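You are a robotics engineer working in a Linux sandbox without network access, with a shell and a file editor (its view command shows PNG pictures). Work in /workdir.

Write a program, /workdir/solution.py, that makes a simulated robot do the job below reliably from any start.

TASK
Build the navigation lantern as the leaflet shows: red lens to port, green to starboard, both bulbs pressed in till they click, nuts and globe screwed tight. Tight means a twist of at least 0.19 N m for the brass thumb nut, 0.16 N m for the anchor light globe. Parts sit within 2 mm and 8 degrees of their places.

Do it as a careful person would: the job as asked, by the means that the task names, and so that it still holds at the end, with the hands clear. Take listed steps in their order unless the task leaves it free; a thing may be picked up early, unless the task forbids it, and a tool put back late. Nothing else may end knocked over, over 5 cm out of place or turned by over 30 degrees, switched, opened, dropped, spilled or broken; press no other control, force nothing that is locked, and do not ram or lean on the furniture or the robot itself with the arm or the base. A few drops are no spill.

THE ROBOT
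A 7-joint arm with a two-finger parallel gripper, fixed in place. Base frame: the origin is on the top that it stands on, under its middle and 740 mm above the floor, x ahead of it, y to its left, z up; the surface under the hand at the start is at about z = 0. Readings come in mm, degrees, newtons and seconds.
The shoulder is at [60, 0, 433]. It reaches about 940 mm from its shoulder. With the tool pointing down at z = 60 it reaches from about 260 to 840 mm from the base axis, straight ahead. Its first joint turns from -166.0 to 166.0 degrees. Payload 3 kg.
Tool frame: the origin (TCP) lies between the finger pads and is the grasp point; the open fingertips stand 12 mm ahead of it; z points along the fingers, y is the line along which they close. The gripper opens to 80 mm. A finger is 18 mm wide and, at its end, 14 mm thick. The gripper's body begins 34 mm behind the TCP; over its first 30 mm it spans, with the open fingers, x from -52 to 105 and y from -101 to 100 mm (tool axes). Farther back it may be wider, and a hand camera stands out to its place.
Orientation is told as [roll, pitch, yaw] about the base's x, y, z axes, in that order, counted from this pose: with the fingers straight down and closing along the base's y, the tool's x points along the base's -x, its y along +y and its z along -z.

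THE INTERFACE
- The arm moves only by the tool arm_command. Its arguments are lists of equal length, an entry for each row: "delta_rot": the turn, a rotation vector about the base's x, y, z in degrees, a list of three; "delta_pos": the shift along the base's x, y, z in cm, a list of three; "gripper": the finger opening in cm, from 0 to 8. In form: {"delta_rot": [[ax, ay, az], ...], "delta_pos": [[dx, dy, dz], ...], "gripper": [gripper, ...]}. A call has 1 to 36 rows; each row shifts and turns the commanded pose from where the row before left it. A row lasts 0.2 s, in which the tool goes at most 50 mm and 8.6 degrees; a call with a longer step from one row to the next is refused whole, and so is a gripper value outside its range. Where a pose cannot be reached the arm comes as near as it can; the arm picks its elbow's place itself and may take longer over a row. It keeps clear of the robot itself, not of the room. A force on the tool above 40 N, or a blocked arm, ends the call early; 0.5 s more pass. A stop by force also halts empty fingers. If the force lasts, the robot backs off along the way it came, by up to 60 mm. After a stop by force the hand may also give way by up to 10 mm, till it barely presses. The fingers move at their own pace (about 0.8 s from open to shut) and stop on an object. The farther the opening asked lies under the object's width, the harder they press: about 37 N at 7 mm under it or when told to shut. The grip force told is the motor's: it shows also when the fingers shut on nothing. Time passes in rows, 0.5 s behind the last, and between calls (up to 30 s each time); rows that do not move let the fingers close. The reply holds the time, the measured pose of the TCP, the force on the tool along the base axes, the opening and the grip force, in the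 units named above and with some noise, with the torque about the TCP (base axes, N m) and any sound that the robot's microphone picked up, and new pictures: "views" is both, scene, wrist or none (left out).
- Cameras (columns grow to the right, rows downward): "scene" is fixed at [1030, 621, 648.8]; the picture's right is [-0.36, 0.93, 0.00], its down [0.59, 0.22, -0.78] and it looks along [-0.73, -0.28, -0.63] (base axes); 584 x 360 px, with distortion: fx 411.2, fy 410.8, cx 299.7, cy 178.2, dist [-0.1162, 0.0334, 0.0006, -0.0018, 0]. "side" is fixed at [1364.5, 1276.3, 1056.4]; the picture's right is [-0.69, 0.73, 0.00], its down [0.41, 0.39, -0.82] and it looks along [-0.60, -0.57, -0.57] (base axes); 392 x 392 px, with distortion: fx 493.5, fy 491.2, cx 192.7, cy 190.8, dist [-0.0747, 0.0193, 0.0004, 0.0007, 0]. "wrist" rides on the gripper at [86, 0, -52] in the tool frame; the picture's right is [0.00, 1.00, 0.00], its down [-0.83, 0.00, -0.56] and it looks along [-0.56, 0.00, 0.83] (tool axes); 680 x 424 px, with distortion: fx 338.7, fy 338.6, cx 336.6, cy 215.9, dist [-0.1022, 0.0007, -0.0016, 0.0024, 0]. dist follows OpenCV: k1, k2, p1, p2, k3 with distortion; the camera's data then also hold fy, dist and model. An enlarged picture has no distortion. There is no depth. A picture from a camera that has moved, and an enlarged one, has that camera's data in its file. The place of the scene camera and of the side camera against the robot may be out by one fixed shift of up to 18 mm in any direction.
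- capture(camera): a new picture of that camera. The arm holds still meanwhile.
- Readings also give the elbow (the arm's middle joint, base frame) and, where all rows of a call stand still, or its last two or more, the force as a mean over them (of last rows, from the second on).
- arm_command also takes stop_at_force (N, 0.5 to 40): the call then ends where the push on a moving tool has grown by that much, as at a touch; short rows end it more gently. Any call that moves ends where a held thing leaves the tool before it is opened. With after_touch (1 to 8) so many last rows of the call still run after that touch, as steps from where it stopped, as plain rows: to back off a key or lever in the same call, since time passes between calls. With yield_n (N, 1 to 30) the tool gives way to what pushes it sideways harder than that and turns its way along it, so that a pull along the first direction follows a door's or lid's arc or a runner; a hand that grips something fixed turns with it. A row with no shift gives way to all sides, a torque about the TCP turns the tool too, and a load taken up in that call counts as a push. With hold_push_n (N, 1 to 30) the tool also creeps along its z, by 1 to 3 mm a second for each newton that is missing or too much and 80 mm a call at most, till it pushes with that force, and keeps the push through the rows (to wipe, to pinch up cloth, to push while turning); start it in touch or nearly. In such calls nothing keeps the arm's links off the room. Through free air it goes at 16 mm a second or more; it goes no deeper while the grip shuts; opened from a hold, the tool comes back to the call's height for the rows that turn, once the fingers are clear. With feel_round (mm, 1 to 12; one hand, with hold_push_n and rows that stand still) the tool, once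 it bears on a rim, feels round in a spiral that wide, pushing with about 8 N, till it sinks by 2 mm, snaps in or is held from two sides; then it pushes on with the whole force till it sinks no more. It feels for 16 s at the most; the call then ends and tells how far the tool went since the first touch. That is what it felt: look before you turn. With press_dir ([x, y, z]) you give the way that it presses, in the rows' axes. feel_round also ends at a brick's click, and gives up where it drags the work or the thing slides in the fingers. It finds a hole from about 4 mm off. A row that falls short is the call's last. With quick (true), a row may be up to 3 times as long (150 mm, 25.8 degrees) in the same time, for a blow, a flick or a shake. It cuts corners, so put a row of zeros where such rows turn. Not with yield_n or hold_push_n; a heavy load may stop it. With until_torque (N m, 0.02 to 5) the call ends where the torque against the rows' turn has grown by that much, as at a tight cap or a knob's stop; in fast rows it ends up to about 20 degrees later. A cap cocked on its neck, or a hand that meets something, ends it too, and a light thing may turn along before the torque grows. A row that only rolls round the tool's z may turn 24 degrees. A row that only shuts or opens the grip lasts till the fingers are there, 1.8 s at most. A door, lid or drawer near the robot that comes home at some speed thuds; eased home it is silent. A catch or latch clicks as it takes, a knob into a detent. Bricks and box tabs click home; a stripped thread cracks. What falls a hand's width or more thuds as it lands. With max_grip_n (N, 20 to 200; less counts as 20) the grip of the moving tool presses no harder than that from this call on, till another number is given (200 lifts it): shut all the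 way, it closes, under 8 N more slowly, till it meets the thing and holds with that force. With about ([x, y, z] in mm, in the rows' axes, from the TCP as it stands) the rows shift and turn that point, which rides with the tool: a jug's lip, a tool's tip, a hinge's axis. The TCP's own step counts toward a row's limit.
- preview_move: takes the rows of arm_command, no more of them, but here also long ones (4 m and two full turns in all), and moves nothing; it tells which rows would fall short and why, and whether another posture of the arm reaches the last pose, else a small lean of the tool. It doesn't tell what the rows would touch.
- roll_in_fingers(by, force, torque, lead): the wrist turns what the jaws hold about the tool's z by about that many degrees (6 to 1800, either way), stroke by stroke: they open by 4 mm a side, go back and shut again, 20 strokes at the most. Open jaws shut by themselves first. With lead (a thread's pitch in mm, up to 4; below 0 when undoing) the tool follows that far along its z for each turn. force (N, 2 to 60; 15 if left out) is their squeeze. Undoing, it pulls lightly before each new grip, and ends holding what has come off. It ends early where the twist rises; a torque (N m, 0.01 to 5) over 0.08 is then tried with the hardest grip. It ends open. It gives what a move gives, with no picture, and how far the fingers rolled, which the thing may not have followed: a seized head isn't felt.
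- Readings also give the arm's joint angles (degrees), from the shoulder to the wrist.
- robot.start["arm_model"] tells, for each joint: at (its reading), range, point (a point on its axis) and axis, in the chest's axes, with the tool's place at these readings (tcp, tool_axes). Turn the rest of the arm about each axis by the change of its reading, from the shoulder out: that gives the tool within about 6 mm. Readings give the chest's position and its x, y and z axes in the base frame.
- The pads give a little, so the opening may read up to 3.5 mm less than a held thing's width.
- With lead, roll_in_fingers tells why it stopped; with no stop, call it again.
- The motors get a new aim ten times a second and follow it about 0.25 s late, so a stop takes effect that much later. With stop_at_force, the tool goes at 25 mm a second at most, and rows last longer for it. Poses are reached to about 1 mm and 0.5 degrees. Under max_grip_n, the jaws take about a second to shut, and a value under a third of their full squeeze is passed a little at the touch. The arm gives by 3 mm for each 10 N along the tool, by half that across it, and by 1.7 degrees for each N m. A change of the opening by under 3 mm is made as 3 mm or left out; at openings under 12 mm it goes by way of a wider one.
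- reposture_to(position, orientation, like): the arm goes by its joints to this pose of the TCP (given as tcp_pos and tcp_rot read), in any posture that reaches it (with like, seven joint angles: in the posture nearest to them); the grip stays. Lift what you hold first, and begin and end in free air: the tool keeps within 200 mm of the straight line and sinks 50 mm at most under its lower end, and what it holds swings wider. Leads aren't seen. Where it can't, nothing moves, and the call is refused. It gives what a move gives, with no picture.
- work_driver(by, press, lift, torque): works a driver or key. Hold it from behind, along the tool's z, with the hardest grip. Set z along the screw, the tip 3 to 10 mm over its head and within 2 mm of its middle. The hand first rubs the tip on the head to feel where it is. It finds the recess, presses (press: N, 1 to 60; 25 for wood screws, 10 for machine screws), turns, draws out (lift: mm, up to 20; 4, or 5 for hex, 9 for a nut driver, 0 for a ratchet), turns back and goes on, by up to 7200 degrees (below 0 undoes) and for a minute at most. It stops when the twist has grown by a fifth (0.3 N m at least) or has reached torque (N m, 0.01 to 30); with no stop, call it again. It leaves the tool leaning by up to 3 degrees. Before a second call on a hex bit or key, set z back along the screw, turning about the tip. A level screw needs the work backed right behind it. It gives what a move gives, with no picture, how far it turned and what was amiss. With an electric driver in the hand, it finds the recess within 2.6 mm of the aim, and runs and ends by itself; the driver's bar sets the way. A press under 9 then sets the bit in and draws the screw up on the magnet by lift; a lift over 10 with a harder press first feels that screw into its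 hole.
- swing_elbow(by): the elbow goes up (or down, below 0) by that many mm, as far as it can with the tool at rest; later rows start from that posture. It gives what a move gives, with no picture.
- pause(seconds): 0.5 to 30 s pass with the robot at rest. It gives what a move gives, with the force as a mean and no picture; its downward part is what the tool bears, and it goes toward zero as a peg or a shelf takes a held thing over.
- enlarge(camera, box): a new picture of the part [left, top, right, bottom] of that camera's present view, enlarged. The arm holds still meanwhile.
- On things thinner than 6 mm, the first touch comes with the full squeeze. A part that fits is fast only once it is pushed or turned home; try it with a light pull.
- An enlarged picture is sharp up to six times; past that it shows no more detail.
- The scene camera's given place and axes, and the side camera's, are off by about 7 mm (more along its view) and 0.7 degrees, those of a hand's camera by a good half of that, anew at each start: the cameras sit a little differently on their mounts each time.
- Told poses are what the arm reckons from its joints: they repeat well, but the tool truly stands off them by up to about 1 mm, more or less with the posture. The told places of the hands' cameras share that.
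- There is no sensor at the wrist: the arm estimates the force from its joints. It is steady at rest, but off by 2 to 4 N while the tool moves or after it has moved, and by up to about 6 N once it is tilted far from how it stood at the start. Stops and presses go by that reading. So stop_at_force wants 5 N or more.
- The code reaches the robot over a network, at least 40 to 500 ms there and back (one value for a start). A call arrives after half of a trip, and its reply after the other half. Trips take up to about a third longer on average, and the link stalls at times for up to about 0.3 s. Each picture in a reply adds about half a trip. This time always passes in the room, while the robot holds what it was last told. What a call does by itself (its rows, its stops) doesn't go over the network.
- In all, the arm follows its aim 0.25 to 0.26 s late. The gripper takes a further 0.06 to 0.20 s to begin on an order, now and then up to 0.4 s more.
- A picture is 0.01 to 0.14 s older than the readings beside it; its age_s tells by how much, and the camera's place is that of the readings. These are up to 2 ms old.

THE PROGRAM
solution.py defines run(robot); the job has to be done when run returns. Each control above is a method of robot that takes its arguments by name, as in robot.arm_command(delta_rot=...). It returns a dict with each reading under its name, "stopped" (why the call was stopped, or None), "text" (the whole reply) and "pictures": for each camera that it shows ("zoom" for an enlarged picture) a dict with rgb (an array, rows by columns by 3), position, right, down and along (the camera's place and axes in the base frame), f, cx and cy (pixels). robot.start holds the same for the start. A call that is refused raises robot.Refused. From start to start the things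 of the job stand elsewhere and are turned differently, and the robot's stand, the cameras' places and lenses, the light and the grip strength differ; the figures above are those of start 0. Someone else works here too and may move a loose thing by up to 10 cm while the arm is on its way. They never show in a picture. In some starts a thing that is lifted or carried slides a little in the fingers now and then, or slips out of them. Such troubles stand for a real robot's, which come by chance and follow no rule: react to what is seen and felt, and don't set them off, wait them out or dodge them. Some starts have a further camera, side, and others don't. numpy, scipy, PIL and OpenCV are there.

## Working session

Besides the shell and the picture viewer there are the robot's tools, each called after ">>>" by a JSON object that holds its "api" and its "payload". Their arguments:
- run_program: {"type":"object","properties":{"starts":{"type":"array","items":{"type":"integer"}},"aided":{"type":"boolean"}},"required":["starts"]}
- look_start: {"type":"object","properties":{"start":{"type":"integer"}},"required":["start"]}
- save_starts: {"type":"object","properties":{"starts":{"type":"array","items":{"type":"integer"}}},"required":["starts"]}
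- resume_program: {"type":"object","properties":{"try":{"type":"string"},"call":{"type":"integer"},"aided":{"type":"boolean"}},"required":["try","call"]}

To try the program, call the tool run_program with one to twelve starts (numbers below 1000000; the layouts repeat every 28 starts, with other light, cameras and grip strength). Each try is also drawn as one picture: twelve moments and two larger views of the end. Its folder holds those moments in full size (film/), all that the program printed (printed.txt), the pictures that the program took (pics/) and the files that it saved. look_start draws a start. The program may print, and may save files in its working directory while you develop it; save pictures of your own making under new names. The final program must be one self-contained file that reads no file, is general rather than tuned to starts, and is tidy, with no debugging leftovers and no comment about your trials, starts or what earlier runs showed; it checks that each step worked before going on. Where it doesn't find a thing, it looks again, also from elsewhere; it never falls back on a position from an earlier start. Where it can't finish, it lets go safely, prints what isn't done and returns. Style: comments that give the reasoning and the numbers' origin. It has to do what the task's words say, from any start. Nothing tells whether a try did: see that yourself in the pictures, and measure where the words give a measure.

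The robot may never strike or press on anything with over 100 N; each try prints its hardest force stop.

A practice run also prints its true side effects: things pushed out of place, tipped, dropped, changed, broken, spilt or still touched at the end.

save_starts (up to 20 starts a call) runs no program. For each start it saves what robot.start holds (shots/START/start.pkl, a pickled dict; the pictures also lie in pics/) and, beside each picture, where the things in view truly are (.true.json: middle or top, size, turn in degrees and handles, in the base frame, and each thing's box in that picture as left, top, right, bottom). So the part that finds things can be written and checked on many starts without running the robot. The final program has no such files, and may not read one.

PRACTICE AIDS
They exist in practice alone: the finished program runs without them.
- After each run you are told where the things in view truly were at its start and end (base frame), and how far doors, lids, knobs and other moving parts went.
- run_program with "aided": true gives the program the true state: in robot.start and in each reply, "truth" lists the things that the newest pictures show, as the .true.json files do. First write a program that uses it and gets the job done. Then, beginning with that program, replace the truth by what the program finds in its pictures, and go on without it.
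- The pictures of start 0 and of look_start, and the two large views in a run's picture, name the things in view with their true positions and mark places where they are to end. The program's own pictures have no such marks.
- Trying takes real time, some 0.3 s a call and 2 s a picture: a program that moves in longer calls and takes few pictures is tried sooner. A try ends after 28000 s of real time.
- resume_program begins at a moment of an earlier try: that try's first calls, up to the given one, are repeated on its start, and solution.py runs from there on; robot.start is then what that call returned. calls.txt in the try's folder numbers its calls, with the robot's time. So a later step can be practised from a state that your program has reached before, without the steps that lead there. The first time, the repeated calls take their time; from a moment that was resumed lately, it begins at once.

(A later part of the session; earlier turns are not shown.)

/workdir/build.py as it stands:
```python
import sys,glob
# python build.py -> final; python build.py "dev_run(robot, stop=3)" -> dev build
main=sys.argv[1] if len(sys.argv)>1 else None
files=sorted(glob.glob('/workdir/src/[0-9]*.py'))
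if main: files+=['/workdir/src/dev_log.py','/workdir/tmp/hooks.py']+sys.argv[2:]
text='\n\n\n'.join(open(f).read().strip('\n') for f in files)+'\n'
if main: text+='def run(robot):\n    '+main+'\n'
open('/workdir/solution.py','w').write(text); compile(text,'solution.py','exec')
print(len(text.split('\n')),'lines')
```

```bash
cd /workdir; cat src/80_job.py src/90_run.py; cat src/60_bench.py
```

```text
# ---------------------------------------------------------------------------------------------
# The leaflet's steps
# ---------------------------------------------------------------------------------------------

NUT_PITCH, GLOBE_PITCH = 1.0, 3.0
# The task asks for 0.19 and 0.16 N m; the torque reading wavers by about 0.06 N m.
NUT_TWIST, GLOBE_TWIST = 0.25, 0.35
# The seventh joint turns from -209 to 119 degrees: a stroke uses most of that.
WRIST_MIDDLE, STROKE = -45.0, 280.0


def any_way_round(T):
    return [T @ pose(R=turn(Z, a)) for a in range(0, 360, 15)]


class Job(Hand):
    """Seats are given in the foot's frame. fresh is the part let go of in the present step."""

    def __init__(self, robot):
        super().__init__(robot)
        self.fresh = self.regrip = None

    def attempt(self, action, *arguments):
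        """Does something, and after a trouble clears up and begins it again."""
        self.fresh = None
        for tries in range(10):
            try:
                if tries:
                    self.recover()
                action(*arguments)
                return True
            except (Trouble, self.robot.Refused) as trouble:
                print("Trouble:", trouble)
        return False

    def leave(self, plan):
        """Lets go of a part that is in its seat, and counts it to the lantern."""
        self.fresh, grasp = Part(self.held.kind, plan.target), inv(self.held.T)
        self.regrip = plan._replace(reach=grasp, grasp=grasp, touch=False, pick_q=plan.put_q,
                                    opening=release_for(self.held_width))
        self.mounted.append(self.fresh)
        self.let_go()
        self.rise(45)

    def over(self, point, unlike):
        """Goes 30 mm above a point on the lantern, turned away from some poses.

        Gives the pose in which the fingers point straight down at it.
        """
        T = np.array(any_way_round(pose(carry(self.foot, point), FINGERS_DOWN)))
        q, room = self.chain.solve(T)
        cost = abs(q - self.arm.joints).max(1) + 100 * np.maximum(0, 5 - room)
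        for U in unlike:
            cost += 400 * (T[:, :3, 0] @ U[:3, 0] > 0)
        self.travel(*above(self.chain, T[cost.argmin()], q[cost.argmin()], 30), self.ground())
        self.open_wide()
        return T[cost.argmin()]

    def measure(self, name, point, fit):
        """What fit() finds from over a point of the lantern, from a side where it shows well.

        Also gives how the hand is turned there, with the fingers straight down.
        """
        sides = []
        for _ in range(3):
            sides.append(self.over(point, sides))
            support, found = fit()
            if support > 0.6:
                return found, sides[-1][:3, :3]
        if self.fresh:
            self.mounted.remove(self.fresh)
            self.fresh, self.lost = None, self.fresh.middle()
        raise Trouble(f"the {name} is not to be seen in its place")

    def pose_of(self, part):
        """Looks at a part on the lantern; gives its true pose, and how the hand is turned."""
        shape = part.kind.shape
        bottom = shape.middle * (1, 1, 0)
        others = [(s, T) for s, T in self.lantern() if T is not part.T]

        def fit():
            view, fits = self.look(around(part.middle(), shape.radius + 12)), []
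            for high in (0, 4, 8):
                sighting = self.sighting(view, shape, lambda x: view.nearer(
                    part.T @ about(bottom, x[:6]), shape, x[6]), others)
                x = settle([sighting], [0.5, 0.5, 8, 3, 3, 1, 1.5], 3, high * np.eye(7)[2])
                fits.append((sighting.support * min(1, sighting.seen / 60),
                             part.T @ about(bottom, x[:6])))
            return max(fits, key=lambda f: f[0])

        top = carry(inv(self.foot) @ part.T, bottom + (shape.corners[:, 2].max() + 10) * Z)
        return self.measure(part.kind.name, top, fit)

    def slot_in(self, kind, seat, entry):
        """Sets in a part that only stands in its seat; one that stays high is set in afresh."""
        if not self.fresh:
            plan = self.fetch(kind, self.foot @ seat[None])
            self.put_in(plan, entry, 1.8)
            self.leave(plan)
        # The task allows 2 mm and 8 degrees. A screen has 3 degrees of play in its slot.
        for tries in range(3):
            T, plan = self.pose_of(self.fresh)[0], self.regrip
            if (T - self.fresh.T)[2, 3] < 1.5 + 0.3 * tries and angle(T[:3, 2], Z) < 6:
                return
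            self.travel(*above(self.chain, T @ plan.reach, plan.pick_q, 45), self.ground())
            self.grasp(Part(kind, T), plan)
            self.mounted.remove(self.fresh)
            self.fresh = None
            self.rise(45)
            self.inspect()
            self.put_in(plan, entry, 1.8)
            self.leave(plan)
        raise Trouble(f"the {kind.name} does not stay down in its place")

    def press_in(self, kind, seat):
        """Sets a bulb into its socket and presses it, harder each time, till it clicks."""
        arm = self.arm
        if not self.fresh:
            plan = self.fetch(kind, self.foot @ any_way_round(seat))
            arm.sounds.clear()
            home = self.put_in(plan, 13, 8)
            for force in (24, 30, 37):
                if "snap" in arm.sounds:
                    break
                # The arm gives by 0.3 mm to the newton: the aim has to lie that far under the seat.
                arm.line(raised(home, -0.3 * force - 3), 1, stop_at_force=force,
                         max_grip_n=force + 8)
                if not arm.stopped:
                    arm.line(raised(arm.tool, 0.3 * arm.force[2]))
                self.still_held()
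            if "snap" not in arm.sounds:
                raise Trouble(f"the {kind.name} does not click")
            self.leave(plan)

    # ----- The nuts and the globe -----

    def nut_gap(self, stud):
        """How far a nut stands above a level deck, and the tool's pose for turning it.

        A nut that is turned too far tips the deck, and its gap is below zero.
        """
        # From 17 mm over the deck the pads cover the knurl all the way down the stud.
        point = stud[:3, 3] + (DECK_TOP + 17) * Z

        def fit():
            foot, fits = self.foot_in(self.look()), []
            view = self.look(np.vstack([around(carry(foot @ stud, [0, 0, STUD_TOP]), 25),
                                        around(carry(foot, [0, 0, DECK_SEAT]), 45)]))

            # The unknowns: the foot's error (3), the deck's pose (6), the gap, the nut's size.
            def deck(x):
                # It tips about the lenses' edge, so its middle rises by 0.7 mm to the degree.
                rise = 0.7 * np.linalg.norm(x[6:8])
                return foot @ pose(x[:3] + (DECK_SEAT + rise) * Z) @ twist(x[3:9])

            def nut(x):
                return view.nearer(foot @ pose(x[:3] + (DECK_TOP + x[9]) * Z) @ stud, NUT, x[10])

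            for gap in (0, 2.5, 5, 7.5):
                x = gap * np.eye(11)[9]
                sightings = [self.sighting(view, DECK, deck, [(NUT, nut(x))]),
                             self.sighting(view, NUT, nut)]
                x = settle(sightings, [0.3, 0.3, 0.3, 0.3, 0.3, 0.2, 1.5, 1.5, 0.4, 20, 3], 3, x)
                fits.append((sightings[1].support, (x[9], carry(foot, point + x[:3]))))
            return max(fits, key=lambda f: f[0])

        (gap, place), R = self.measure("nut", point, fit)
        return gap, pose(place, R)

    def stroke(self, T, by, grip, **options):
        """Winds the open hand back, grips the nut, bears down by its lead, turns it and opens.

        Gives why the turn was stopped, or None.
        """
        def rolled(start, by):
            # A row that only rolls may turn 24 degrees.
            n = int(abs(by) / 23) + 1
            return [start @ pose(R=turn(Z, by * k / n)) for k in range(n + 1)]

        arm, opening = self.arm, self.arm.opening
        wind = rolled(pose(T[:3, 3], arm.aim[:3, :3]), WRIST_MIDDLE - by / 2 - arm.joints[6])
        if arm.follow(wind + wind[-1:], [opening] * len(wind) + [0], max_grip_n=grip):
            arm.follow(rolled(raised(arm.aim, -NUT_PITCH * by / 360), by), **options)
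        stopped = arm.stopped
        arm.grip(opening)
        return stopped

    def turn_nut(self, T, by, grip):
        """Lowers the open fingers round a nut, and turns it by so many degrees."""
        self.arm.grip(34)
        if not self.arm.line(T, 5, stop_at_force=TOUCH):
            raise Trouble("the fingers don't get round the nut")
        count = int(abs(by) / STROKE) + 1
        for _ in range(count):
            if self.stroke(T, by / count, grip):
                raise Trouble("the hand was stopped while it turned the nut")

    def put_nut(self, stud):
        """Puts a nut on and spins it down to half a millimetre over the deck.

        The studs stand outside the lenses that bear the deck: one nut tightened alone would tip it.
        """
        if not self.fresh:
            plan = self.fetch(THUMB_NUT, self.foot @ any_way_round(raised(stud, DECK_TOP)))
            self.put_in(plan, 11, 10, feel=True)
            self.leave(plan)
        for _ in range(6):
            gap, T = self.nut_gap(stud)
            if -0.2 < gap < 1:
                return
            # A long way is cut a little short, since the thread may catch early.
            self.turn_nut(T, (gap - 0.5 - 0.1 * max(gap, 0)) * 360 / NUT_PITCH, 20)
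        raise Trouble("the nut does not run down its stud")

    def tighten_nut(self, stud):
        """Turns a nut on till the fingers slip on its knurl, then measures the twist.

        At this grip they slip at 0.3 to 0.4 N m, which is a surer limit than the torque reading.
        """
        gap, T = self.nut_gap(stud)
        # The deck and the lenses take up about 200 degrees before the nut is tight.
        self.turn_nut(T, max(gap, 0) * 360 / NUT_PITCH + 270, 34)
        if not any("torque" in (self.stroke(T, STROKE, 34, until_torque=NUT_TWIST) or "")
                   for _ in range(4)):
            raise Trouble("the nut does not get tight")

    def put_globe(self):
        """Puts the globe on and turns it till it is down and the twist has risen twice running."""
        arm, firm = self.arm, False
        if not self.fresh:
            plan = self.fetch(ANCHOR_GLOBE, self.foot @ any_way_round(pose([0, 0, DECK_TOP])))
            self.put_in(plan, 13, 11, feel=True)
            self.leave(plan)
        for _ in range(4):
            T, R = self.pose_of(self.fresh)
            gap = (T - self.fresh.T)[2, 3]
            if firm and gap < 2.5:
                return
            arm.grip(64, max_grip_n=200)
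            if not arm.line(pose(carry(T, [0, 0, 45]), R), 5, stop_at_force=TOUCH):
                raise Trouble("the fingers don't get round the globe")
            firm = all(arm.tighten(by, GLOBE_PITCH, GLOBE_TWIST)
                       for by in (360 * max(gap, 0) / GLOBE_PITCH + 360, 180))
        raise Trouble("the globe does not get tight")

    def steps(self):
        """What the leaflet shows, in its order."""
        def lens(bearing):
            return pose([0, 0, FLOOR], turn(Z, bearing))

        places, rim = ("bow", "port", "starboard"), RIM - FLOOR
        yield "find the lantern's foot and its parts", self.orient
        yield "press the large bulb in", self.press_in, LARGE_BULB, pose([0, 0, FLOOR])
        yield "set the port screen in", self.slot_in, LIGHT_SCREEN, SLOTS[1], rim
        yield "set the starboard screen in", self.slot_in, LIGHT_SCREEN, SLOTS[2], rim
        yield "set the red lens in to port", self.slot_in, RED_LENS, lens(SECTOR / 2), rim
        yield "set the green lens in to starboard", self.slot_in, GREEN_LENS, lens(-SECTOR / 2), rim
        yield "set the stern lens in", self.slot_in, STERN_LENS, lens(180), rim
        yield "put the deck on", self.slot_in, LANTERN_DECK, pose([0, 0, DECK_SEAT]), 16
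        for place, stud in zip(places, STUDS):
            yield f"put the {place} nut on", self.put_nut, stud
        for again in ("", " again, as the deck has settled"):
            for place, stud in zip(places, STUDS):
                yield f"tighten the {place} nut{again}", self.tighten_nut, stud
        yield "press the small bulb in", self.press_in, SMALL_BULB, pose([0, 0, DECK_TOP])
        yield "screw the globe on", self.put_globe
def run(robot):
    job = Job(robot)
    steps = list(job.steps())
    while steps and job.attempt(*steps[0][1:]):
        print("Done:", steps.pop(0)[0])
    if steps:
        print("Not done:", "; ".join(step[0] for step in steps))
    job.attempt(job.withdraw)
# ---------------------------------------------------------------------------------------------
# Getting about and looking
# ---------------------------------------------------------------------------------------------

class Part:
    """A part of the kit at pose T, with the scan that showed it and how sharply."""

    def __init__(self, kind, T, scan=None, sharp=0.0):
        self.kind, self.T, self.scan, self.sharp = kind, T, scan, sharp

    def middle(self):
        return carry(self.T, self.kind.shape.middle)


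def about(point, v):
    """The small motion v with its turn about this point."""
    return pose(point) @ twist(v) @ pose(-np.asarray(point))


def around(point, radius):
    return point + radius * np.vstack([np.eye(3), -np.eye(3)])


# From CLOSE a picture shows the 10 cm round a part that it may have been moved by; from WIDE, half
# of the board. The SWEEP's places (foot's frame) cover the board and the table round it.
CLOSE, WIDE = 190, 320
SWEEP = [(-40, 280), (-30, -270), (-170, 90), (110, 0), (-170, -110), (-250, 320), (-250, -320),
         (100, 340), (100, -340)]


class Bench:
    """What is known of the table, with the means to move over it and to look at it."""

    def __init__(self, robot):
        self.robot, self.arm = robot, Arm(robot)
        self.chain = self.arm.chain
        self.wide = View(robot.start["pictures"]["wrist"])
        self.on_tool = inv(self.arm.tool) @ self.wide.told
        self.mount = pose()  # how the hand's camera truly sits, against its told place
        self.foot = self.leaflet = self.khaki = self.lost = None
        self.loose, self.mounted = [], []
        self.failed = []  # tool poses in which a part could not be taken

    def lantern(self):
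        """The foot and all that is on it by now, as shapes with their poses."""
        return ([(s, self.foot) for s in (FOOT, POSTS, PEDESTAL)]
                + [(p.kind.shape, p.T) for p in self.mounted])

    def furniture(self):
        return [(BASKET, self.foot), (STAND, pose()), self.leaflet]

    def ground(self, without=(), more=()):
        things = [(s, self.foot) for s in (BOARD_BLOCK, PLATE_BLOCK, HOLDERS, SOCKET)]
        things += [(p.kind.shape, p.T) for p in self.loose if p not in without]
        return Ground(self.foot, [carry(T, s.triangles)
< truncated lines 330-372 >
... @ turn(Y, lean) @ turn(X, roll)
                 for yaw in range(0, 360, 15) for lean in leans for roll in (0, -20, 20)]
        T = np.array([pose(target - R @ carry(camera, [0, 0, distance]), R) for R in turns])
        cost, q = rate(self.chain, ground, raised(T, -20), 80)
        q, room = self.chain.solve(T, q)
        eyes = (T @ camera)[:, :3, 3]
        sight = target + unit(eyes - target)[:, None] * np.arange(45, distance, 5)[:, None]
        cost += 6 * (ground.height(sight, 14) > sight[..., 2]).any(1)
        cost += np.abs(q - self.arm.joints).max(1) / 60 + np.where(room > 2, 0, np.inf)
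        cost -= 15 * unit(eyes - target) @ side
        for view in unlike:
            cost += 5 * np.maximum(0, T[:, :3, 1] @ view.tool[:3, 1])
        if cost.min() == np.inf:
            if distance > 600:
                raise Trouble("no place from which to look there")
            return self.look_at(target, distance + 70, ground, (0, 15, 34), unlike, radius, side)
        self.travel(T[cost.argmin()], q[cost.argmin()], ground)
        self.open_wide()
        return self.look(radius and around(target, radius))

    def open_wide(self):
        if self.arm.opening < 80:
            self.arm.grip(80)

    def hand_in(self, view):
        """The fingers as something that hides what lies behind them."""
        return fingers(view.width), view.tool

    def sighting(self, view, shape, place, blockers=()):
        """A shape at pose place(x) in a view, behind the fingers and these shapes."""
        back = inv(view.camera)
        return Sighting(view, shape, lambda x: back @ place(x),
                        [(s, back @ T) for s, T in [self.hand_in(view), *blockers]])

    def fit(self, views, shape, T, spread, reach, blockers=(), prior=None):
        """A shape's pose near T in these views, and the share of its outline that they bear out.

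        spread is in the base's axes. The pose is as the first view has it: in another posture
        the arm errs otherwise, by about a millimetre.
        """
        middle = carry(T, shape.middle)
        sightings = [self.sighting(v, shape, lambda x, i=i: shifted(
            about(middle, x[:6]) @ T, x[3 + 3 * i:6 + 3 * i] * (i > 0)), blockers)
            for i, v in enumerate(views)]
        x = settle(sightings, np.r_[spread, np.ones(3 * len(views) - 3)], reach,
                   prior=prior and (lambda x: prior(about(middle, x[:6]) @ T)))
        seen = sum(s.seen for s in sightings)
        return about(middle, x[:6]) @ T, sum(s.support * s.seen for s in sightings) / max(seen, 60)

    # ----- The things that stay where they are -----

    def calibrate(self, views, reach, pads=False):
        """Finds the foot and the camera's true seat on the hand together, from several sides.

        The far plate alone leaves a shift of the camera open against a turn; the near pads settle it.
        """
        foot = self.foot

        def place(x, k):
            there = shifted(foot @ twist(x[6:12]), x[12 + 3 * k:15 + 3 * k])
            return views[k].camera @ inv(views[k].told @ twist(x[:6])) @ there

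        sightings = [self.sighting(v, shape, lambda x, k=k: place(x, k), self.lantern())
                     for k, v in enumerate(views) for shape in (PLATE, LABELS)]
        faces = [(PAD_FACES, inv(self.on_tool @ self.mount))]
        sightings += [Sighting(v, PADS, lambda x: inv(self.on_tool @ twist(x[:6])), faces, 1, 80)
                      for v in views if pads]
        # The camera is off by about 4 mm and 0.4 degrees, the foot stands flat on the table, and
        # the arm errs by some tenths of a millimetre from view to view.
        spread = np.r_[5, 5, 5, 0.6, 0.6, 0.6, 20, 20, 0.7, 0.001, 0.001, 5, [0.3] * 3 * len(views)]
        x = settle(sightings, spread, reach, np.r_[untwist(self.mount), 0 * spread[6:]],
                   lambda x: np.array([(foot @ twist(x[6:12]))[2, 3] / 0.5]))
        self.mount, self.foot = twist(x[:6]), foot @ twist(x[6:12])
        for v in views:
            v.camera = v.told @ self.mount
        return np.average([s.support for s in sightings], weights=[s.seen + 1 for s in sightings])

    def foot_in(self, view, blockers=()):
        """The foot's pose as this view has it: aiming by that takes the arm's own error out."""
        sightings = [self.sighting(view, shape, lambda x: self.foot @ twist(x),
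                                   [*self.lantern(), *blockers]) for shape in (PLATE, LABELS)]
        return self.foot @ twist(settle(sightings, [1, 1, 0.7, 0.1, 0.1, 0.2], 2.5))

    def first_look(self):
        """Finds the foot from above all that stands on the table; gives the view."""
        arm, views = self.arm, []
        pictures = list(self.robot.start["pictures"].values())
        for tries in range(5):
            score, self.foot = max((find_foot(View(p)) for p in pictures), key=lambda f: f[0])
            # The foot itself scores 0.7 and more; anything else stays under 0.6.
            if score < 0.65:
                # Perhaps the arm hides it: look at the table a side at a time.
                self.foot = pose(turn(Z, heading(arm.tool[:3, 3]) + 50 * (-1) ** tries * (tries + 1))
                                 @ [480, 0, 0])
            ceiling = Ground(self.foot, [carry(self.foot, Shape(
                block(-520, 480, -720, 720, 0, LEAFLET_TOP + 5)).triangles)])
            views.append(self.look_at(carry(self.foot, [60, 0, 20]), 500, ceiling, (15, 34), views))
            score, foot = find_foot(views[-1])
            if score > 0.65:
                self.foot = foot
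                if self.calibrate(views[-1:], 14) > 0.6:
                    return views[-1]
            pictures = list(self.robot.capture(camera="scene")["pictures"].values())
        raise Trouble("the lantern's foot is nowhere to be seen")

    def orient(self):
        """Measures the foot, the camera's seat and the leaflet, and lists the loose parts."""
        views = [self.first_look()]

        def unsurveyed():
            # The leaflet stands just off the board's bow edge, up to 60 mm to either side.
            self.leaflet = leaflet_room(60), self.foot @ pose([BOARD[1] + 14, 0, 0])
            return self.ground(more=[(Shape(block(*BOARD, 0, TALLEST)), self.foot)])

        for leans, distance in (((34,), 260), ((0,), 220), ((0,), 220), ((0,), 220)):
            views.append(self.look_at(carry(self.foot, [0, 0, 30]), distance, unsurveyed(), leans,
                                      views[1:]))
            self.calibrate(views, 10)
        if self.calibrate(views[1:], 4, pads=True) < 0.7:
            raise Trouble("the pictures of the foot don't agree")
        views[0].camera = views[0].told @ self.mount
        for x, y in SWEEP[:2]:
            views.append(self.look_at(carry(self.foot, [x, y, 20]), WIDE, unsurveyed(), (15, 34)))
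        self.find_leaflet(views)
        for view in views[:0:-1]:
            self.notice(view)

    def find_leaflet(self, views):
        fits = []
        for side in (-45, -15, 15, 45):
            guess = self.foot @ pose([BOARD[1] + 30, side, 0])
            sightings = [self.sighting(v, LEAFLET, lambda x: guess @ twist(x), self.lantern())
                         for v in views]
            x = settle(sightings, [8, 20, 0.3, 0.05, 0.05, 3], 20)
            fits.append((np.average([s.support for s in sightings],
                                    weights=[s.seen + 1 for s in sightings]), guess @ twist(x)))
        support, T = max(fits, key=lambda f: f[0])
        if support > 0.8:
            self.leaflet = leaflet_room(3), T

    # ----- The loose parts -----

    def lay(self, kind, T, views, blockers):
        """Fits a part that rests on the table. Only on uneven ground can it lean."""
        spin = 0.01 if kind.turned and abs(T[2, 2]) > 0.9 else 8
        back, eye, middle = inv(self.foot), views[0].camera[:3, 3], carry(T, kind.shape.middle)
        sunk = level_at(*carry(back, middle)[:2]) - carry(back @ T, kind.shape.corners)[:, 2].min()
        flat = shifted(T, (middle - eye) * sunk / (middle - eye)[2])
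        best = self.fit(views, kind.shape, flat, [4, 4, 0.3, 0.05, 0.05, spin], 5, blockers)
        cloud = carry(back @ best[0], kind.cloud)
        if best[1] < 0.85 and (np.ptp(level_at(*cloud.T[:2])) or (clearances(cloud) < 4).sum() > 1):
            leaning = self.fit(views, kind.shape, best[0], [5, 5, 5, 10, 10, spin], 8, blockers,
                               lambda U: clearances(carry(back @ U, kind.cloud)).min(keepdims=True))
            if leaning[1] > best[1] + 0.1:
                return leaning[0], leaning[1] - 0.05
        return best

    def identify(self, scan, patch, former):
        """The part that a patch shows, or None. former are the parts that were thereabouts."""
        guesses = scan.guesses(patch)
        usual = {g.kind: g for g in guesses[::-1] if not g.kind.oddness(g.T)}
        blockers = self.lantern() + [(p.kind.shape, p.T) for p in self.loose]
        blockers += [(s, raised(self.foot, -1)) for s in (PLATE_BLOCK, HOLDERS)]
        best = {}
        for i, guess in enumerate(guesses):
            kind = guess.kind
            if guess.gain < 0.5 * guesses[0].gain or i > 3 and usual.get(kind) is not guess:
                continue
            T, support = self.lay(kind, guess.T, [scan.view], blockers)
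            match = scan.match(kind, T, 0, scan.evidence(kind, scan.left))
            score = support + match.purity + match.gain / max(guesses[0].gain, 1) / 2
            # One view can mistake a standing part for a lying one; two can't.
            for earlier in [p.scan for p in former if p.scan
                            and np.linalg.norm(p.middle() - carry(T, kind.shape.middle)) < 50][:1]:
                then = earlier.match(kind, T, 3)
                if then.purity > 0.4 and then.seen > 0.3:
                    both = self.lay(kind, T, [scan.view, earlier.view], blockers)
                    if both[1] > max(0.7, support - 0.15):
                        T, score = both[0], score + (both[1] + then.purity - 1) / 2
            score -= 0.2 * kind.oddness(T)
            if support > 0.65 and match.purity > 0.45:
                # Inner edges tell which way up a part is, but kinds differ in how well they show.
                rank = score + 0.6 * self.sighting(scan.view, kind.shape, lambda x: T, blockers).inside()
                if rank > best.get(kind, [0])[0]:
                    best[kind] = rank, score, Part(kind, kind.levelled(T), scan, scan.sharpness(match))
        part = max(best.values(), key=lambda b: b[1])[2] if best else None
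        # A lens's outline is the same either way up: it is taken to be as it was last known.
        for known in former:
            if (part and part.kind is known.kind in LENSES and part.T[:3, 2] @ known.T[:3, 2] < -0.5
                    and np.linalg.norm(part.middle() - known.middle()) < 30):
                part.T = part.T @ TOP_FOR_BOTTOM
        return part

    def tell_top(self, lens):
        """Looks at a lens's outer face, if that is up or level, to tell which end is its top."""
        face = lens.T[:3, 0]
        if face[2] > -0.5:
            view = self.look_at(carry(lens.T, [40, 0, 22]), 150, self.ground(), (-15, 0, 15, 34),
                                radius=35, side=face)
            T, support = self.lay(lens.kind, lens.T, [view], self.lantern())
            hiding = [self.hand_in(view), *self.lantern(), *self.furniture()]
            hiding += [(p.kind.shape, p.T) for p in self.loose if p is not lens]
            bottom, top = ribs_at_ends(view, T, hiding)
            if support > 0.65 and bottom > 1.5 * top:
                lens.T = lens.T @ TOP_FOR_BOTTOM

    def notice(self, view, afresh=None, hiding=()):
        """Brings the list of loose parts up to date with a view; gives those found anew in it."""
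        scan = Scan(view, self.foot, [self.hand_in(view), *self.lantern(), *self.furniture(),
                                      *hiding], self.khaki)
        self.khaki, doubted, found = scan.khaki, {}, []
        for part in self.loose[:]:
            match = scan.match(part.kind, part.T, 4)
            if match.seen > 0.5 and (part is afresh or match.purity < 0.4
                                     or scan.sharpness(match) > 1.3 * part.sharp):
                self.loose.remove(part)
                doubted[part] = match.purity
            else:
                scan.explain(part.kind, part.T)
        for patch in scan.patches():
            part = self.identify(scan, patch, doubted)
            if part:
                found.append(part)
                self.loose.append(part)
                scan.explain(part.kind, part.T)
            else:
                scan.left &= ~patch
        # What still shows its colour, though no shape fitted it, stays on the list as it was.
        self.loose += [part for part, purity in doubted.items() if purity > 0.4 and all(
            np.linalg.norm(part.middle() - p.middle()) > 30 for p in found)]
        return found

    def find(self, kind):
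        """A loose part of this kind, seen just now from close by; last, one that gave trouble."""
        visits = []
        for _ in range(18):
            def nearest(parts):
                return sorted(parts, key=lambda p: np.linalg.norm(p.middle() - self.arm.tool[:3, 3])
                              + 500 * sum(np.linalg.norm(p.middle() - T[:3, 3]) < 30 for T in self.failed))

            # Where it was seen, where it was lost, what could be mistaken for it, and all over.
            places = [(p.middle(), CLOSE, 3, p) for p in nearest(self.loose) if p.kind is kind]
            places += [(self.lost, WIDE, 2, None)] * (self.lost is not None)
            places += [(p.middle(), CLOSE, 1, p) for p in nearest(self.loose)
                       if p.kind is not kind and p.kind.colours[0] == kind.colours[0] and p.sharp < 1]
            places += [(carry(self.foot, [x, y, 20]), WIDE, 1, None) for x, y in SWEEP]
            earlier = [[view for there, far, view in visits
                        if far == distance and np.linalg.norm(there - place) < 30]
                       for place, distance, _, _ in places]
            k = np.argmin([len(views) // place[2] for views, place in zip(earlier, places)])
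            place, distance, _, part = places[k]
            view = self.look_at(place, distance, self.ground(), unlike=earlier[k],
                                radius=part and 100)
            visits.append((place, distance, view))
            self.lost = place if part and part.kind is kind else self.lost
            found = [p for p in self.notice(view, part) if p.kind is kind and p.sharp > 0.9
                     and np.linalg.norm(p.middle() - place) < 120]
            if part and found:
                self.lost = None
                return min(found, key=lambda p: np.linalg.norm(p.middle() - place))
        raise Trouble(f"no {kind.name} is to be seen")
```

```bash
cd /workdir; cat src/30_shapes.py src/35_kinds.py; cat tmp/ed.py tmp/st.py; cat src/dev_log.py
```

```text
# ---------------------------------------------------------------------------------------------
# The kit. Sizes are measured from enlarged pictures. A part's origin lies at its bottom, on its
# axis. The foot's frame has x to the bow, y to port and its origin on the table.
# ---------------------------------------------------------------------------------------------

BOARD_TOP, PLATE_TOP, FLOOR, RIM, SOCKET_TOP = 9.2, 20.2, 45.7, 53, 56.6
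DECK_SEAT, DECK_TOP, STUD_TOP = 91.4, 96, 107
BOARD = (-190.0, 140.0, -420.0, 420.0)
SECTOR = 112.5  # the side lights' arc: screens and studs stand at this bearing from the bow
STUDS = [pose(R=turn(Z, a)) @ pose([57, 0, 0]) for a in (0, SECTOR, -SECTOR)]
SLOTS = [pose(R=turn(Z, a)) @ pose([31.75, 0, FLOOR]) for a in (0, SECTOR, -SECTOR)]


def bulb_shape(base, body, length):
    return Shape(lathe([(0, 0), (base - 1.2, 0), (base, 1.2), (base, 14), (body, 14),
                        (body, length - 2), (body - 2, length), (0, length)], n=24))


def lens_shape(span):
    return Shape(lathe([(39.2, 0), (40, 1), (40, 45), (36, 45), (36, 1), (36.8, 0)], span, 16))


def deck_shape():
    faces = lathe([(0, 0), (48, 0), (48, 3.2), (20, 3.2), (20, 17.5), (16.3, 17.5), (16.3, 3.2),
                   (9.1, 3.2), (9.1, 16), (5.6, 16), (5.6, 3.2), (0, 3.2)], n=48)
    for stud in STUDS:
        faces += moved(lathe([(8, 0), (8, 3.9), (3.5, 3.9), (3.5, 0)], n=16), stud)
    return Shape(faces)


def foot_shape():
    faces = lathe([(0, 41), (48, 41), (48, FLOOR), (44, FLOOR), (44, RIM), (40.5, RIM),
                   (40.5, FLOOR), (35.5, FLOOR), (35.5, RIM), (32, RIM), (32, FLOOR), (0, FLOOR)])
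    return Shape(faces + moved(SCREEN.faces, SLOTS[0]))


SCREEN = Shape(block(-13.5, 10.5, -2.5, 2.5, 0, 45.4) + block(10.5, 13.5, -2.5, 2.5, 0, 7.5)
               + block(10.5, 13.5, -7.9, 7.9, 7.5, 45.4))
NUT = Shape(lathe([(7, 0), (7, 5.4), (12.3, 5.4), (12.3, 15.4), (3.3, 15.4), (3.3, 0)]))
GLOBE = Shape(lathe([(21.2, 0), (26.6, 0), (26.6, 14.5), (25, 14.5), (25, 47), (26.4, 47),
                     (26.4, 51), (22, 53.2), (14, 55.1), (0, 56), (0, 47), (23, 47), (23, 14.5),
                     (21.2, 14.5)]))
DECK = deck_shape()
PLATE = Shape(block(-85, 85, -100, 100, PLATE_TOP - 0.1, PLATE_TOP))
LABELS = Shape([face for y in (-96.2, 54.2) for face in
                block(-61.3, -41.1, y, y + 42, PLATE_TOP + 0.5, PLATE_TOP + 0.51)])
FOOT = foot_shape()
SOCKET = Shape(lathe([(11.5, FLOOR), (11.5, SOCKET_TOP), (7.7, SOCKET_TOP), (7.7, FLOOR)], n=24))
POSTS = Shape([f for stud in STUDS for f in
               moved(lathe([(0, FLOOR), (3, FLOOR), (3, STUD_TOP), (0, STUD_TOP)], n=12), stud)])
PEDESTAL = Shape(lathe([(0, PLATE_TOP), (42, PLATE_TOP), (48, 41), (0, 41)], n=16)
                 + [f for stud in STUDS for f in moved(block(-12, 8, -8, 8, 39, FLOOR), stud)])
# The board carries wooden holders for the bulbs and the screens, and a wash basket stands off
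# its port end.
RINGS = [(75, 170), (75, -320)]
RACKS = [(x - 6.5, x + 6.5, 152, 188, BOARD_TOP, 17) for x in (-20, -95)]
HOLDERS = Shape([f for rack in RACKS for f in block(*rack)] + [f for x, y in RINGS for f in moved(
    lathe([(15, BOARD_TOP), (15, 17), (8, 17), (8, BOARD_TOP)], n=16), pose([x, y, 0]))])
BASKET = Shape(block(-184, 107, 441, 700, 0, 68))
STEPS = [(*BOARD, 0, BOARD_TOP), (-85, 85, -100, 100, BOARD_TOP, PLATE_TOP)]
BOARD_BLOCK, PLATE_BLOCK = (Shape(block(*step)) for step in STEPS)


def level_at(x, y):
    """The height of table, board or plate at this place in the foot's frame."""
    return np.max([top * ((x > x0) & (x < x1) & (y > y0) & (y < y1))
                   for x0, x1, y0, y1, _, top in STEPS], 0)


def clearances(points):
    """How far a cloud in the foot's frame is from the table, each step and each holder."""
    x, y, z = points.T
    gaps = [z] + [np.max([x0 - x, x - x1, y0 - y, y - y1, z - top], 0)
                  for x0, x1, y0, y1, _, top in STEPS + RACKS]
    gaps += [np.maximum(np.hypot(x - a, y - b) - 15, z - 17) for a, b in RINGS]
    return np.min(gaps, 1)


def fingers(width):
    """The two fingers in the tool's frame, a little oversize, for what they hide."""
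    faces = []
    for side in (pose(), pose(R=turn(Z, 180))):
        y = width / 2
        section = [(y, 13), (y, -40), (y + 28, -40), (y + 28, -24), (y + 15, -4), (y + 15, 13)]
        faces += moved(prism(section, -10.5, 10.5), side @ pose(R=np.c_[Y, Z, X]))
    return Shape(faces)


# The roots of the open fingers' black pads; toward their faces the pads are rounded.
PADS = Shape([face for y in (-48.8, 44) for face in block(-9.4, 9.6, y, y + 4.8, -5.1, 8.9)])
PAD_FACES = Shape([face for y in (-44.1, 42.9) for face in block(-9.7, 9.9, y, y + 1.2, -5.4, 9.2)])

# The leaflet leans back at 60 degrees. Its origin is under its lower edge.
LEAFLET_TOP, LEAFLET_LEAN = 265, 0.575
LEAFLET = Shape(moved(prism([(0.7, 3), (0.8, 3), (151.4, LEAFLET_TOP), (151.3, LEAFLET_TOP)],
                            -210.5, 210.5), pose(R=turn(X, 90))))


def leaflet_room(wider):
    """The leaflet and the room under it, as steps."""
    return Shape([face for z in range(0, LEAFLET_TOP, 5) for face in
                  block(z * LEAFLET_LEAN - 2, 195, -211 - wider, 211 + wider, 0, z + 5)])
Pinch = namedtuple("Pinch", "point closing width cost leans", defaults=[np.arange(-180, 180, 7.5)])


class Kind:
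    """A kind of part: its shape, the ways it can rest and the ways the fingers can take it.

    The hand may come at a pinch from any side of its closing direction; lean is its angle from
    straight above the upright part. Only grasps that lean by most_lean or less can put the part
    in its place. turned says that it is round.
    """

    def __init__(self, name, colours, shape, rests, pinches, most_lean, turned=False):
        self.name, self.colours = name, colours.split()
        self.shape, self.turned = shape, turned
        self.rests = [np.eye(3)] + rests
        found = []
        for point, closing, width, cost, leans in pinches:
            for y in (unit(closing), -unit(closing)):
                level = abs(y[2]) < 0.5
                z = -Z if level else X
                for lean in leans:
                    found.append((pose(point, turn(y, lean) @ np.c_[np.cross(y, z), y, z]), width,
                                  cost, level and abs(lean) <= most_lean))
        self.grasps, self.widths, self.costs, self.final = map(np.array, zip(*found))
        self.cloud = shape.surface(2.5)

    def bite(self, G):
        """For tool poses G in the part's frame: how far to each side it reaches between the
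        fingers, and how far inside the pads they first touch it (below zero: not with the pads).
        """
        G = G.astype(np.float32)
        x, y, z = ((self.cloud - G[:, None, :3, 3]) @ G[:, :3, :3]).transpose(2, 0, 1)
        # Behind the pads the fingers stand back by more than 2.5 mm.
        between = np.where((abs(x) < 9) & (z < 12), [y, -y] - 2.5 * (z < -10), -99)
        sides = between.max(2)
        inside = np.where(between > sides[..., None] - 0.7, np.minimum(9 - abs(x), 12 - abs(z)), -1)
        on_palm = ((abs(x) < 20) & (z < -31)).any(1)
        return sides, np.where(on_palm, -1, inside.max(2).min(0))

    def fits(self, G, width):
        """Whether a grasp G is close to one that can put the part in its place."""
        same = self.grasps[self.final & (abs(self.widths - width) < 3)]
        return ((np.linalg.norm(same[:, :3, 3] - G[:3, 3], axis=1) < 9)
                & (same[:, :3, 2] @ G[:3, 2] > np.cos(np.radians(12)))).any()

    def standing(self, R, x, y, level):
        """The pose of such a part, turned by R, that touches this level with its middle over x, y."""
        middle = R @ self.shape.middle
        return pose([x - middle[0], y - middle[1], level - (self.shape.corners @ R[2]).min()], R)

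    def resting(self, rest, x, y, level, yaw):
        return self.standing(turn(Z, yaw) @ self.rests[rest], x, y, level)

    def levelled(self, T):
        """The same pose; a round part that lies is taken to lie with its y level."""
        if self.turned and abs(T[2, 2]) < 0.9:
            return T @ pose(R=turn(Z, heading(-T[2, :3])))
        return T

    def oddness(self, T):
        """Bulbs mostly lie and the other parts stand; an odd rest needs better evidence."""
        rest = self.rest_of(T)
        return float(rest == 2 if "bulb" in self.name else rest != 0)

    def rest_of(self, T):
        return int(np.argmax([self.levelled(T)[2, :3] @ R[2] for R in self.rests]))


def round_pinches(heights, width, cost=0):
    return [Pinch([0, 0, z], turn(Z, a) @ Y, width, cost + 0.5 * k)
            for k, z in enumerate(heights) for a in range(0, 180, 15)]


def bulb_kind(name, base, body, length):
    pinches = round_pinches([length - 7], 2 * body) + [Pinch([0, 0, length / 2], Z, length, 2)]
    return Kind(name, "pale", bulb_shape(base, body, length), [ON_SIDE, ON_HEAD], pinches, 0, True)


def lens_kind(name, colour, span):
    # By the wall, with the whole finger on it. The square pads turn a curved wall till it is in
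    # line with their nearer side, so the hand must lean by well under 45 degrees.
    pinches = [Pinch(turn(Z, a) @ [38, 0, 36], turn(Z, a) @ X, 4.5, abs(a) / 15,
                     np.arange(-37.5, 38, 7.5)) for a in range(-40, 41, 10) if abs(a) < span / 2 - 15]
    # Or by the two ends, or by the top and the bottom.
    end = turn(Z, span / 2) @ [40, 0, 0]
    pinches += [Pinch([end[0], 0, z], Y, 2 * end[1], 2) for z in (32, 22)]
    pinches += [Pinch([38, 0, 22.5], Z, 45, 2)]
    return Kind(name, colour, lens_shape(span), [turn(Y, -90), ON_SIDE], pinches, 25)


ON_SIDE, ON_HEAD = turn(Y, 90), turn(Y, 180)
LARGE_BULB = bulb_kind("large bulb", 7.5, 12, 40)
SMALL_BULB = bulb_kind("small bulb", 5.5, 9.2, 38)
RED_LENS = lens_kind("red lens", "red", 93)
GREEN_LENS = lens_kind("green lens", "green", 93)
STERN_LENS = lens_kind("stern lens", "pale", 115.9)
# A fallen screen is propped up by its flange: 5.4 mm over 24 mm is 13 degrees.
LIGHT_SCREEN = Kind("screen", "black", SCREEN,
                    [turn(X, 90) @ turn(Z, 13), turn(X, -90) @ turn(Z, -13), ON_SIDE],
                    [Pinch([-2.5, 0, 37], Y, 5, 0), Pinch([0, 0, 35], X, 27, 1.5),
                     Pinch([0, 0, 23], X, 27, 2)], 25)
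LANTERN_DECK = Kind("deck", "black pale", DECK, [], round_pinches([19.5], 40), 0)
THUMB_NUT = Kind("nut", "brass", NUT, [ON_SIDE, ON_HEAD], round_pinches([15, 10, 19], 24.6), 0, True)
# The globe is best taken by its glass, so that its wider cap rests on the pads if it slides.
ANCHOR_GLOBE = Kind("globe", "black pale", GLOBE, [ON_SIDE, ON_HEAD],
                    round_pinches([34], 50) + round_pinches([46, 8], 53, 1), 0, True)
LENSES = [RED_LENS, GREEN_LENS, STERN_LENS]
TOP_FOR_BOTTOM = pose([0, 0, 45], turn(X, 180))
KINDS = [LARGE_BULB, LIGHT_SCREEN, RED_LENS, GREEN_LENS, STERN_LENS, LANTERN_DECK, THUMB_NUT,
         SMALL_BULB, ANCHOR_GLOBE]
def sub(f,a,b,n=1):
    f='/workdir/'+(f if '/' in f else __import__('glob').glob('/workdir/src/'+f+'*')[0][9:])
    s=open(f).read(); assert s.count(a)>=1,(f,a[:60]); open(f,'w').write(s.replace(a,b) if n==0 else s.replace(a,b,n))
def cut(f,a,z,b):
    "replace from the start of a up to (not including) z by b"
    f='/workdir/'+(f if '/' in f else __import__('glob').glob('/workdir/src/'+f+'*')[0][9:])
    s=open(f).read(); i=s.index(a); j=s.index(z,i) if z else len(s); open(f,'w').write(s[:i]+b+s[j:])
exec(open('/workdir/tmp/dev.py').read()); exec(open('/workdir/tmp/truth.py').read())
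class R_: pass
def rundir(run): return sorted(glob.glob('/workdir/runs/*'+run))[-1]
def state(run,k):
    st=pickle.load(open(rundir(run)+'/state%02d.pkl'%k,'rb')); r=R_(); r.start=st['start']; b=Job(r); K={k.name:k for k in KINDS}
    b.mount,b.foot,b.khaki,b.on_tool=[st[k] for k in('mount','foot','khaki','on_tool')]; b.leaflet=leaflet_room(3),st['leaf']
    b.loose,b.mounted=[[Part(K[n],T,None,s) for n,T,s in st[x]] for x in('loose','mounted')]
    return b
def view_at(b,L,i):
    b.arm.note([e[2] for e in L[:i] if e[2] and 'width' in e[2]][-1]); return b.seen(L[i][2]['pictures']['zoom'])
def recal(run):
    b=state(run,1); L=loadlog(run); V=[view_at(b,L,i) for i,e in enumerate(L[:20]) if e[0]=='enlarge'][1:5]
    b.foot=pose(b.foot[:3,3],turn(Z,heading(b.foot[:3,0]))); b.calibrate(V,5); b.calibrate(V,4,True); return b,L,V
import pickle, time, traceback
np.set_printoptions(precision=2, suppress=True, linewidth=200)
class Spy:
    """dev only: records all calls"""
    def __init__(self, robot):
        self._r = robot; self.start = robot.start; self.Refused = robot.Refused; self.log = [('start', {}, robot.start)]
        self._f = open('trace.txt', 'w'); self._p = open('log.pkl', 'wb'); pickle.dump(self.log[0], self._p); self.n = 0
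    def say(self, *a):
        print('   #', *a, file=self._f, flush=True)
    def __getattr__(self, name):
        fn = getattr(self._r, name)
        def call(**kw):
            self.n += 1
            short = {k: v for k, v in kw.items() if k not in ('delta_pos', 'delta_rot', 'gripper', 'like')}
            for k in ('position', 'orientation', 'box'):
                if k in short: short[k] = np.round(short[k], 1).tolist()
            if 'delta_pos' in kw:
                short = dict(n=len(kw['gripper']), d=np.round(np.sum(kw['delta_pos'], 0) * 10, 1).tolist(), r=np.round(np.sum(kw['delta_rot'], 0), 1).tolist(), g=round(kw['gripper'][-1] * 10, 1), **short)
            try: r = fn(**kw)
            except Exception as e:
                print(self.n, name, short, 'REFUSED', e, file=self._f, flush=True); pickle.dump((name, kw, None), self._p); raise
            known = ('time', 'tcp_pos', 'tcp_rot', 'wrist_force', 'wrist_torque', 'width', 'grasp_force', 'joint angles', 'elbow', 'chest position', 'chest axes', 'text', 'pictures', 'truth', 'stopped', "joints allow a turn about the tool's z of")
            extra = [l for l in r['text'].split('\n') if l.split(':')[0] not in known and not l.startswith(('zoom', 'wrist', 'scene', 'side', 'picture'))]
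            s = ''
            if 'tcp_pos' in r and name not in ('enlarge', 'capture'): s = 't%.0f p%s r%s F%s M%s w%s g%s' % (r['time'], r['tcp_pos'], r['tcp_rot'], r['wrist_force'], r['wrist_torque'], r['width'], r['grasp_force'])
            print(self.n, name, str(short).replace("'", '').replace(', ', ','), '->', s.replace(', ', ','), r['stopped'] or '', ' | '.join(extra), file=self._f, flush=True)
            r2 = dict(r)
            if 'pictures' in r2: r2['pictures'] = {k: dict(v, rgb=cv2.imencode('.png', v['rgb'])[1]) for k, v in r2['pictures'].items()}
            pickle.dump((name, kw, r2), self._p); self._p.flush()
            return r
        return call
```

```bash
cd /workdir; cat tmp/q6.py; python build.py >/dev/null; python tmp/q6.py 2>&1 | tail -30; sed -n 44,92p src/60_bench.py
```

```text
exec(open('/workdir/tmp/st.py').read())
L=loadlog('030_start26'); b=state('030_start26',5)
for n in (235,258):
  b.loose=[p for p in b.loose if p.kind is not GREEN_LENS]; p=[p for p in b.notice(view_at(b,L,n)) if p.kind is GREEN_LENS][0]
  g=b.ground([p]); print(p.T[:3].round(2).tolist(), carry(p.T,p.kind.shape.corners)[:,2].min(), b.foot[2,3])
  for aw in (False,True):
    P=[c for c in list_picks(b.chain,g,p.kind,p.T,aw) if c.width>50]
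    print(aw,len(P),sorted({(round(angle((p.T@c.reach)[:3,2],-Z)),round(float(p.kind.bite(c.reach[None])[1][0]),1)) for c in P})[:24])
[[-0.0, -0.64, -0.77, 287.56], [0.0, 0.77, -0.64, 649.75], [1.0, -0.0, -0.0, -16.66]] 8.076219261468871 -0.009250099470026793
False 6 [(0, 1.6), (7, 1.2), (8, 1.4)]
True 52 [(0, 1.6), (7, 1.2), (7, 1.3), (7, 1.4), (8, 1.3), (8, 1.4), (15, 1.2), (15, 1.3), (22, 1.2)]
[[-0.0, -0.64, -0.77, 287.61], [0.0, 0.77, -0.64, 649.8], [1.0, -0.0, -0.0, -16.87]] 7.859538672245616 -0.009250099470026793
False 4 [(0, 1.4), (7, 1.2)]
True 26 [(0, 1.4), (7, 1.2)]
    def lantern(self):
        """The foot and all that is on it by now, as shapes with their poses."""
        return ([(s, self.foot) for s in (FOOT, POSTS, PEDESTAL)]
                + [(p.kind.shape, p.T) for p in self.mounted])

    def furniture(self):
        return [(BASKET, self.foot), (STAND, pose()), self.leaflet]

    def ground(self, without=(), more=()):
        things = [(s, self.foot) for s in (BOARD_BLOCK, PLATE_BLOCK, HOLDERS, SOCKET)]
        things += [(p.kind.shape, p.T) for p in self.loose if p not in without]
        return Ground(self.foot, [carry(T, s.triangles)
                                  for s, T in [*things, *self.lantern(), *self.furniture(), *more]])

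    def travel(self, T, q, ground, load=None):
        arm = self.arm
        # In rows the arm picks its own posture, so the way across is checked again after them.
        for _ in range(9):
            up, arrive, down = find_way(self.chain, ground, [arm.aim, T], [arm.joints, q],
                                        arm.width, load)
            if len(up) == 1:
                if arm.jump(down[0], arrive) and arm.along(down):
                    return
                break
            if not (arm.along(up) or arm.short):
                break
        raise Trouble(f"stopped on the way: {arm.stopped}")

    def look(self, points=None):
        """An enlarged picture from the hand, of all that it sees or round these points."""
        box = np.r_[0, 0, self.wide.size]
        if points is not None:
            uv = self.wide.pixels(carry(inv(self.arm.tool @ self.on_tool @ self.mount), points))
            half = self.wide.size / 2 * np.clip((np.ptp(uv, axis=0) / self.wide.size).max(), 0.2, 1)
            middle = np.clip((uv.min(0) + uv.max(0)) / 2, half, self.wide.size - half)
            box = np.r_[middle - half, middle + half]
        self.arm.note(self.robot.pause(seconds=0.5))
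        reply = self.robot.enlarge(camera="wrist", box=box.round().astype(int).tolist())
        return self.seen(reply["pictures"]["zoom"])

    def seen(self, picture):
        """The view in a picture from the hand, placed by the tool's reading at rest.

        The picture's own axes are finer than that reading, but its place is a millimetre off it.
        """
        view = View(picture, self.arm.width)
        view.tool = pose(self.arm.tool[:3, 3], (view.told @ inv(self.on_tool))[:3, :3])
        view.told = view.tool @ self.on_tool
        view.camera = view.told @ self.mount
```

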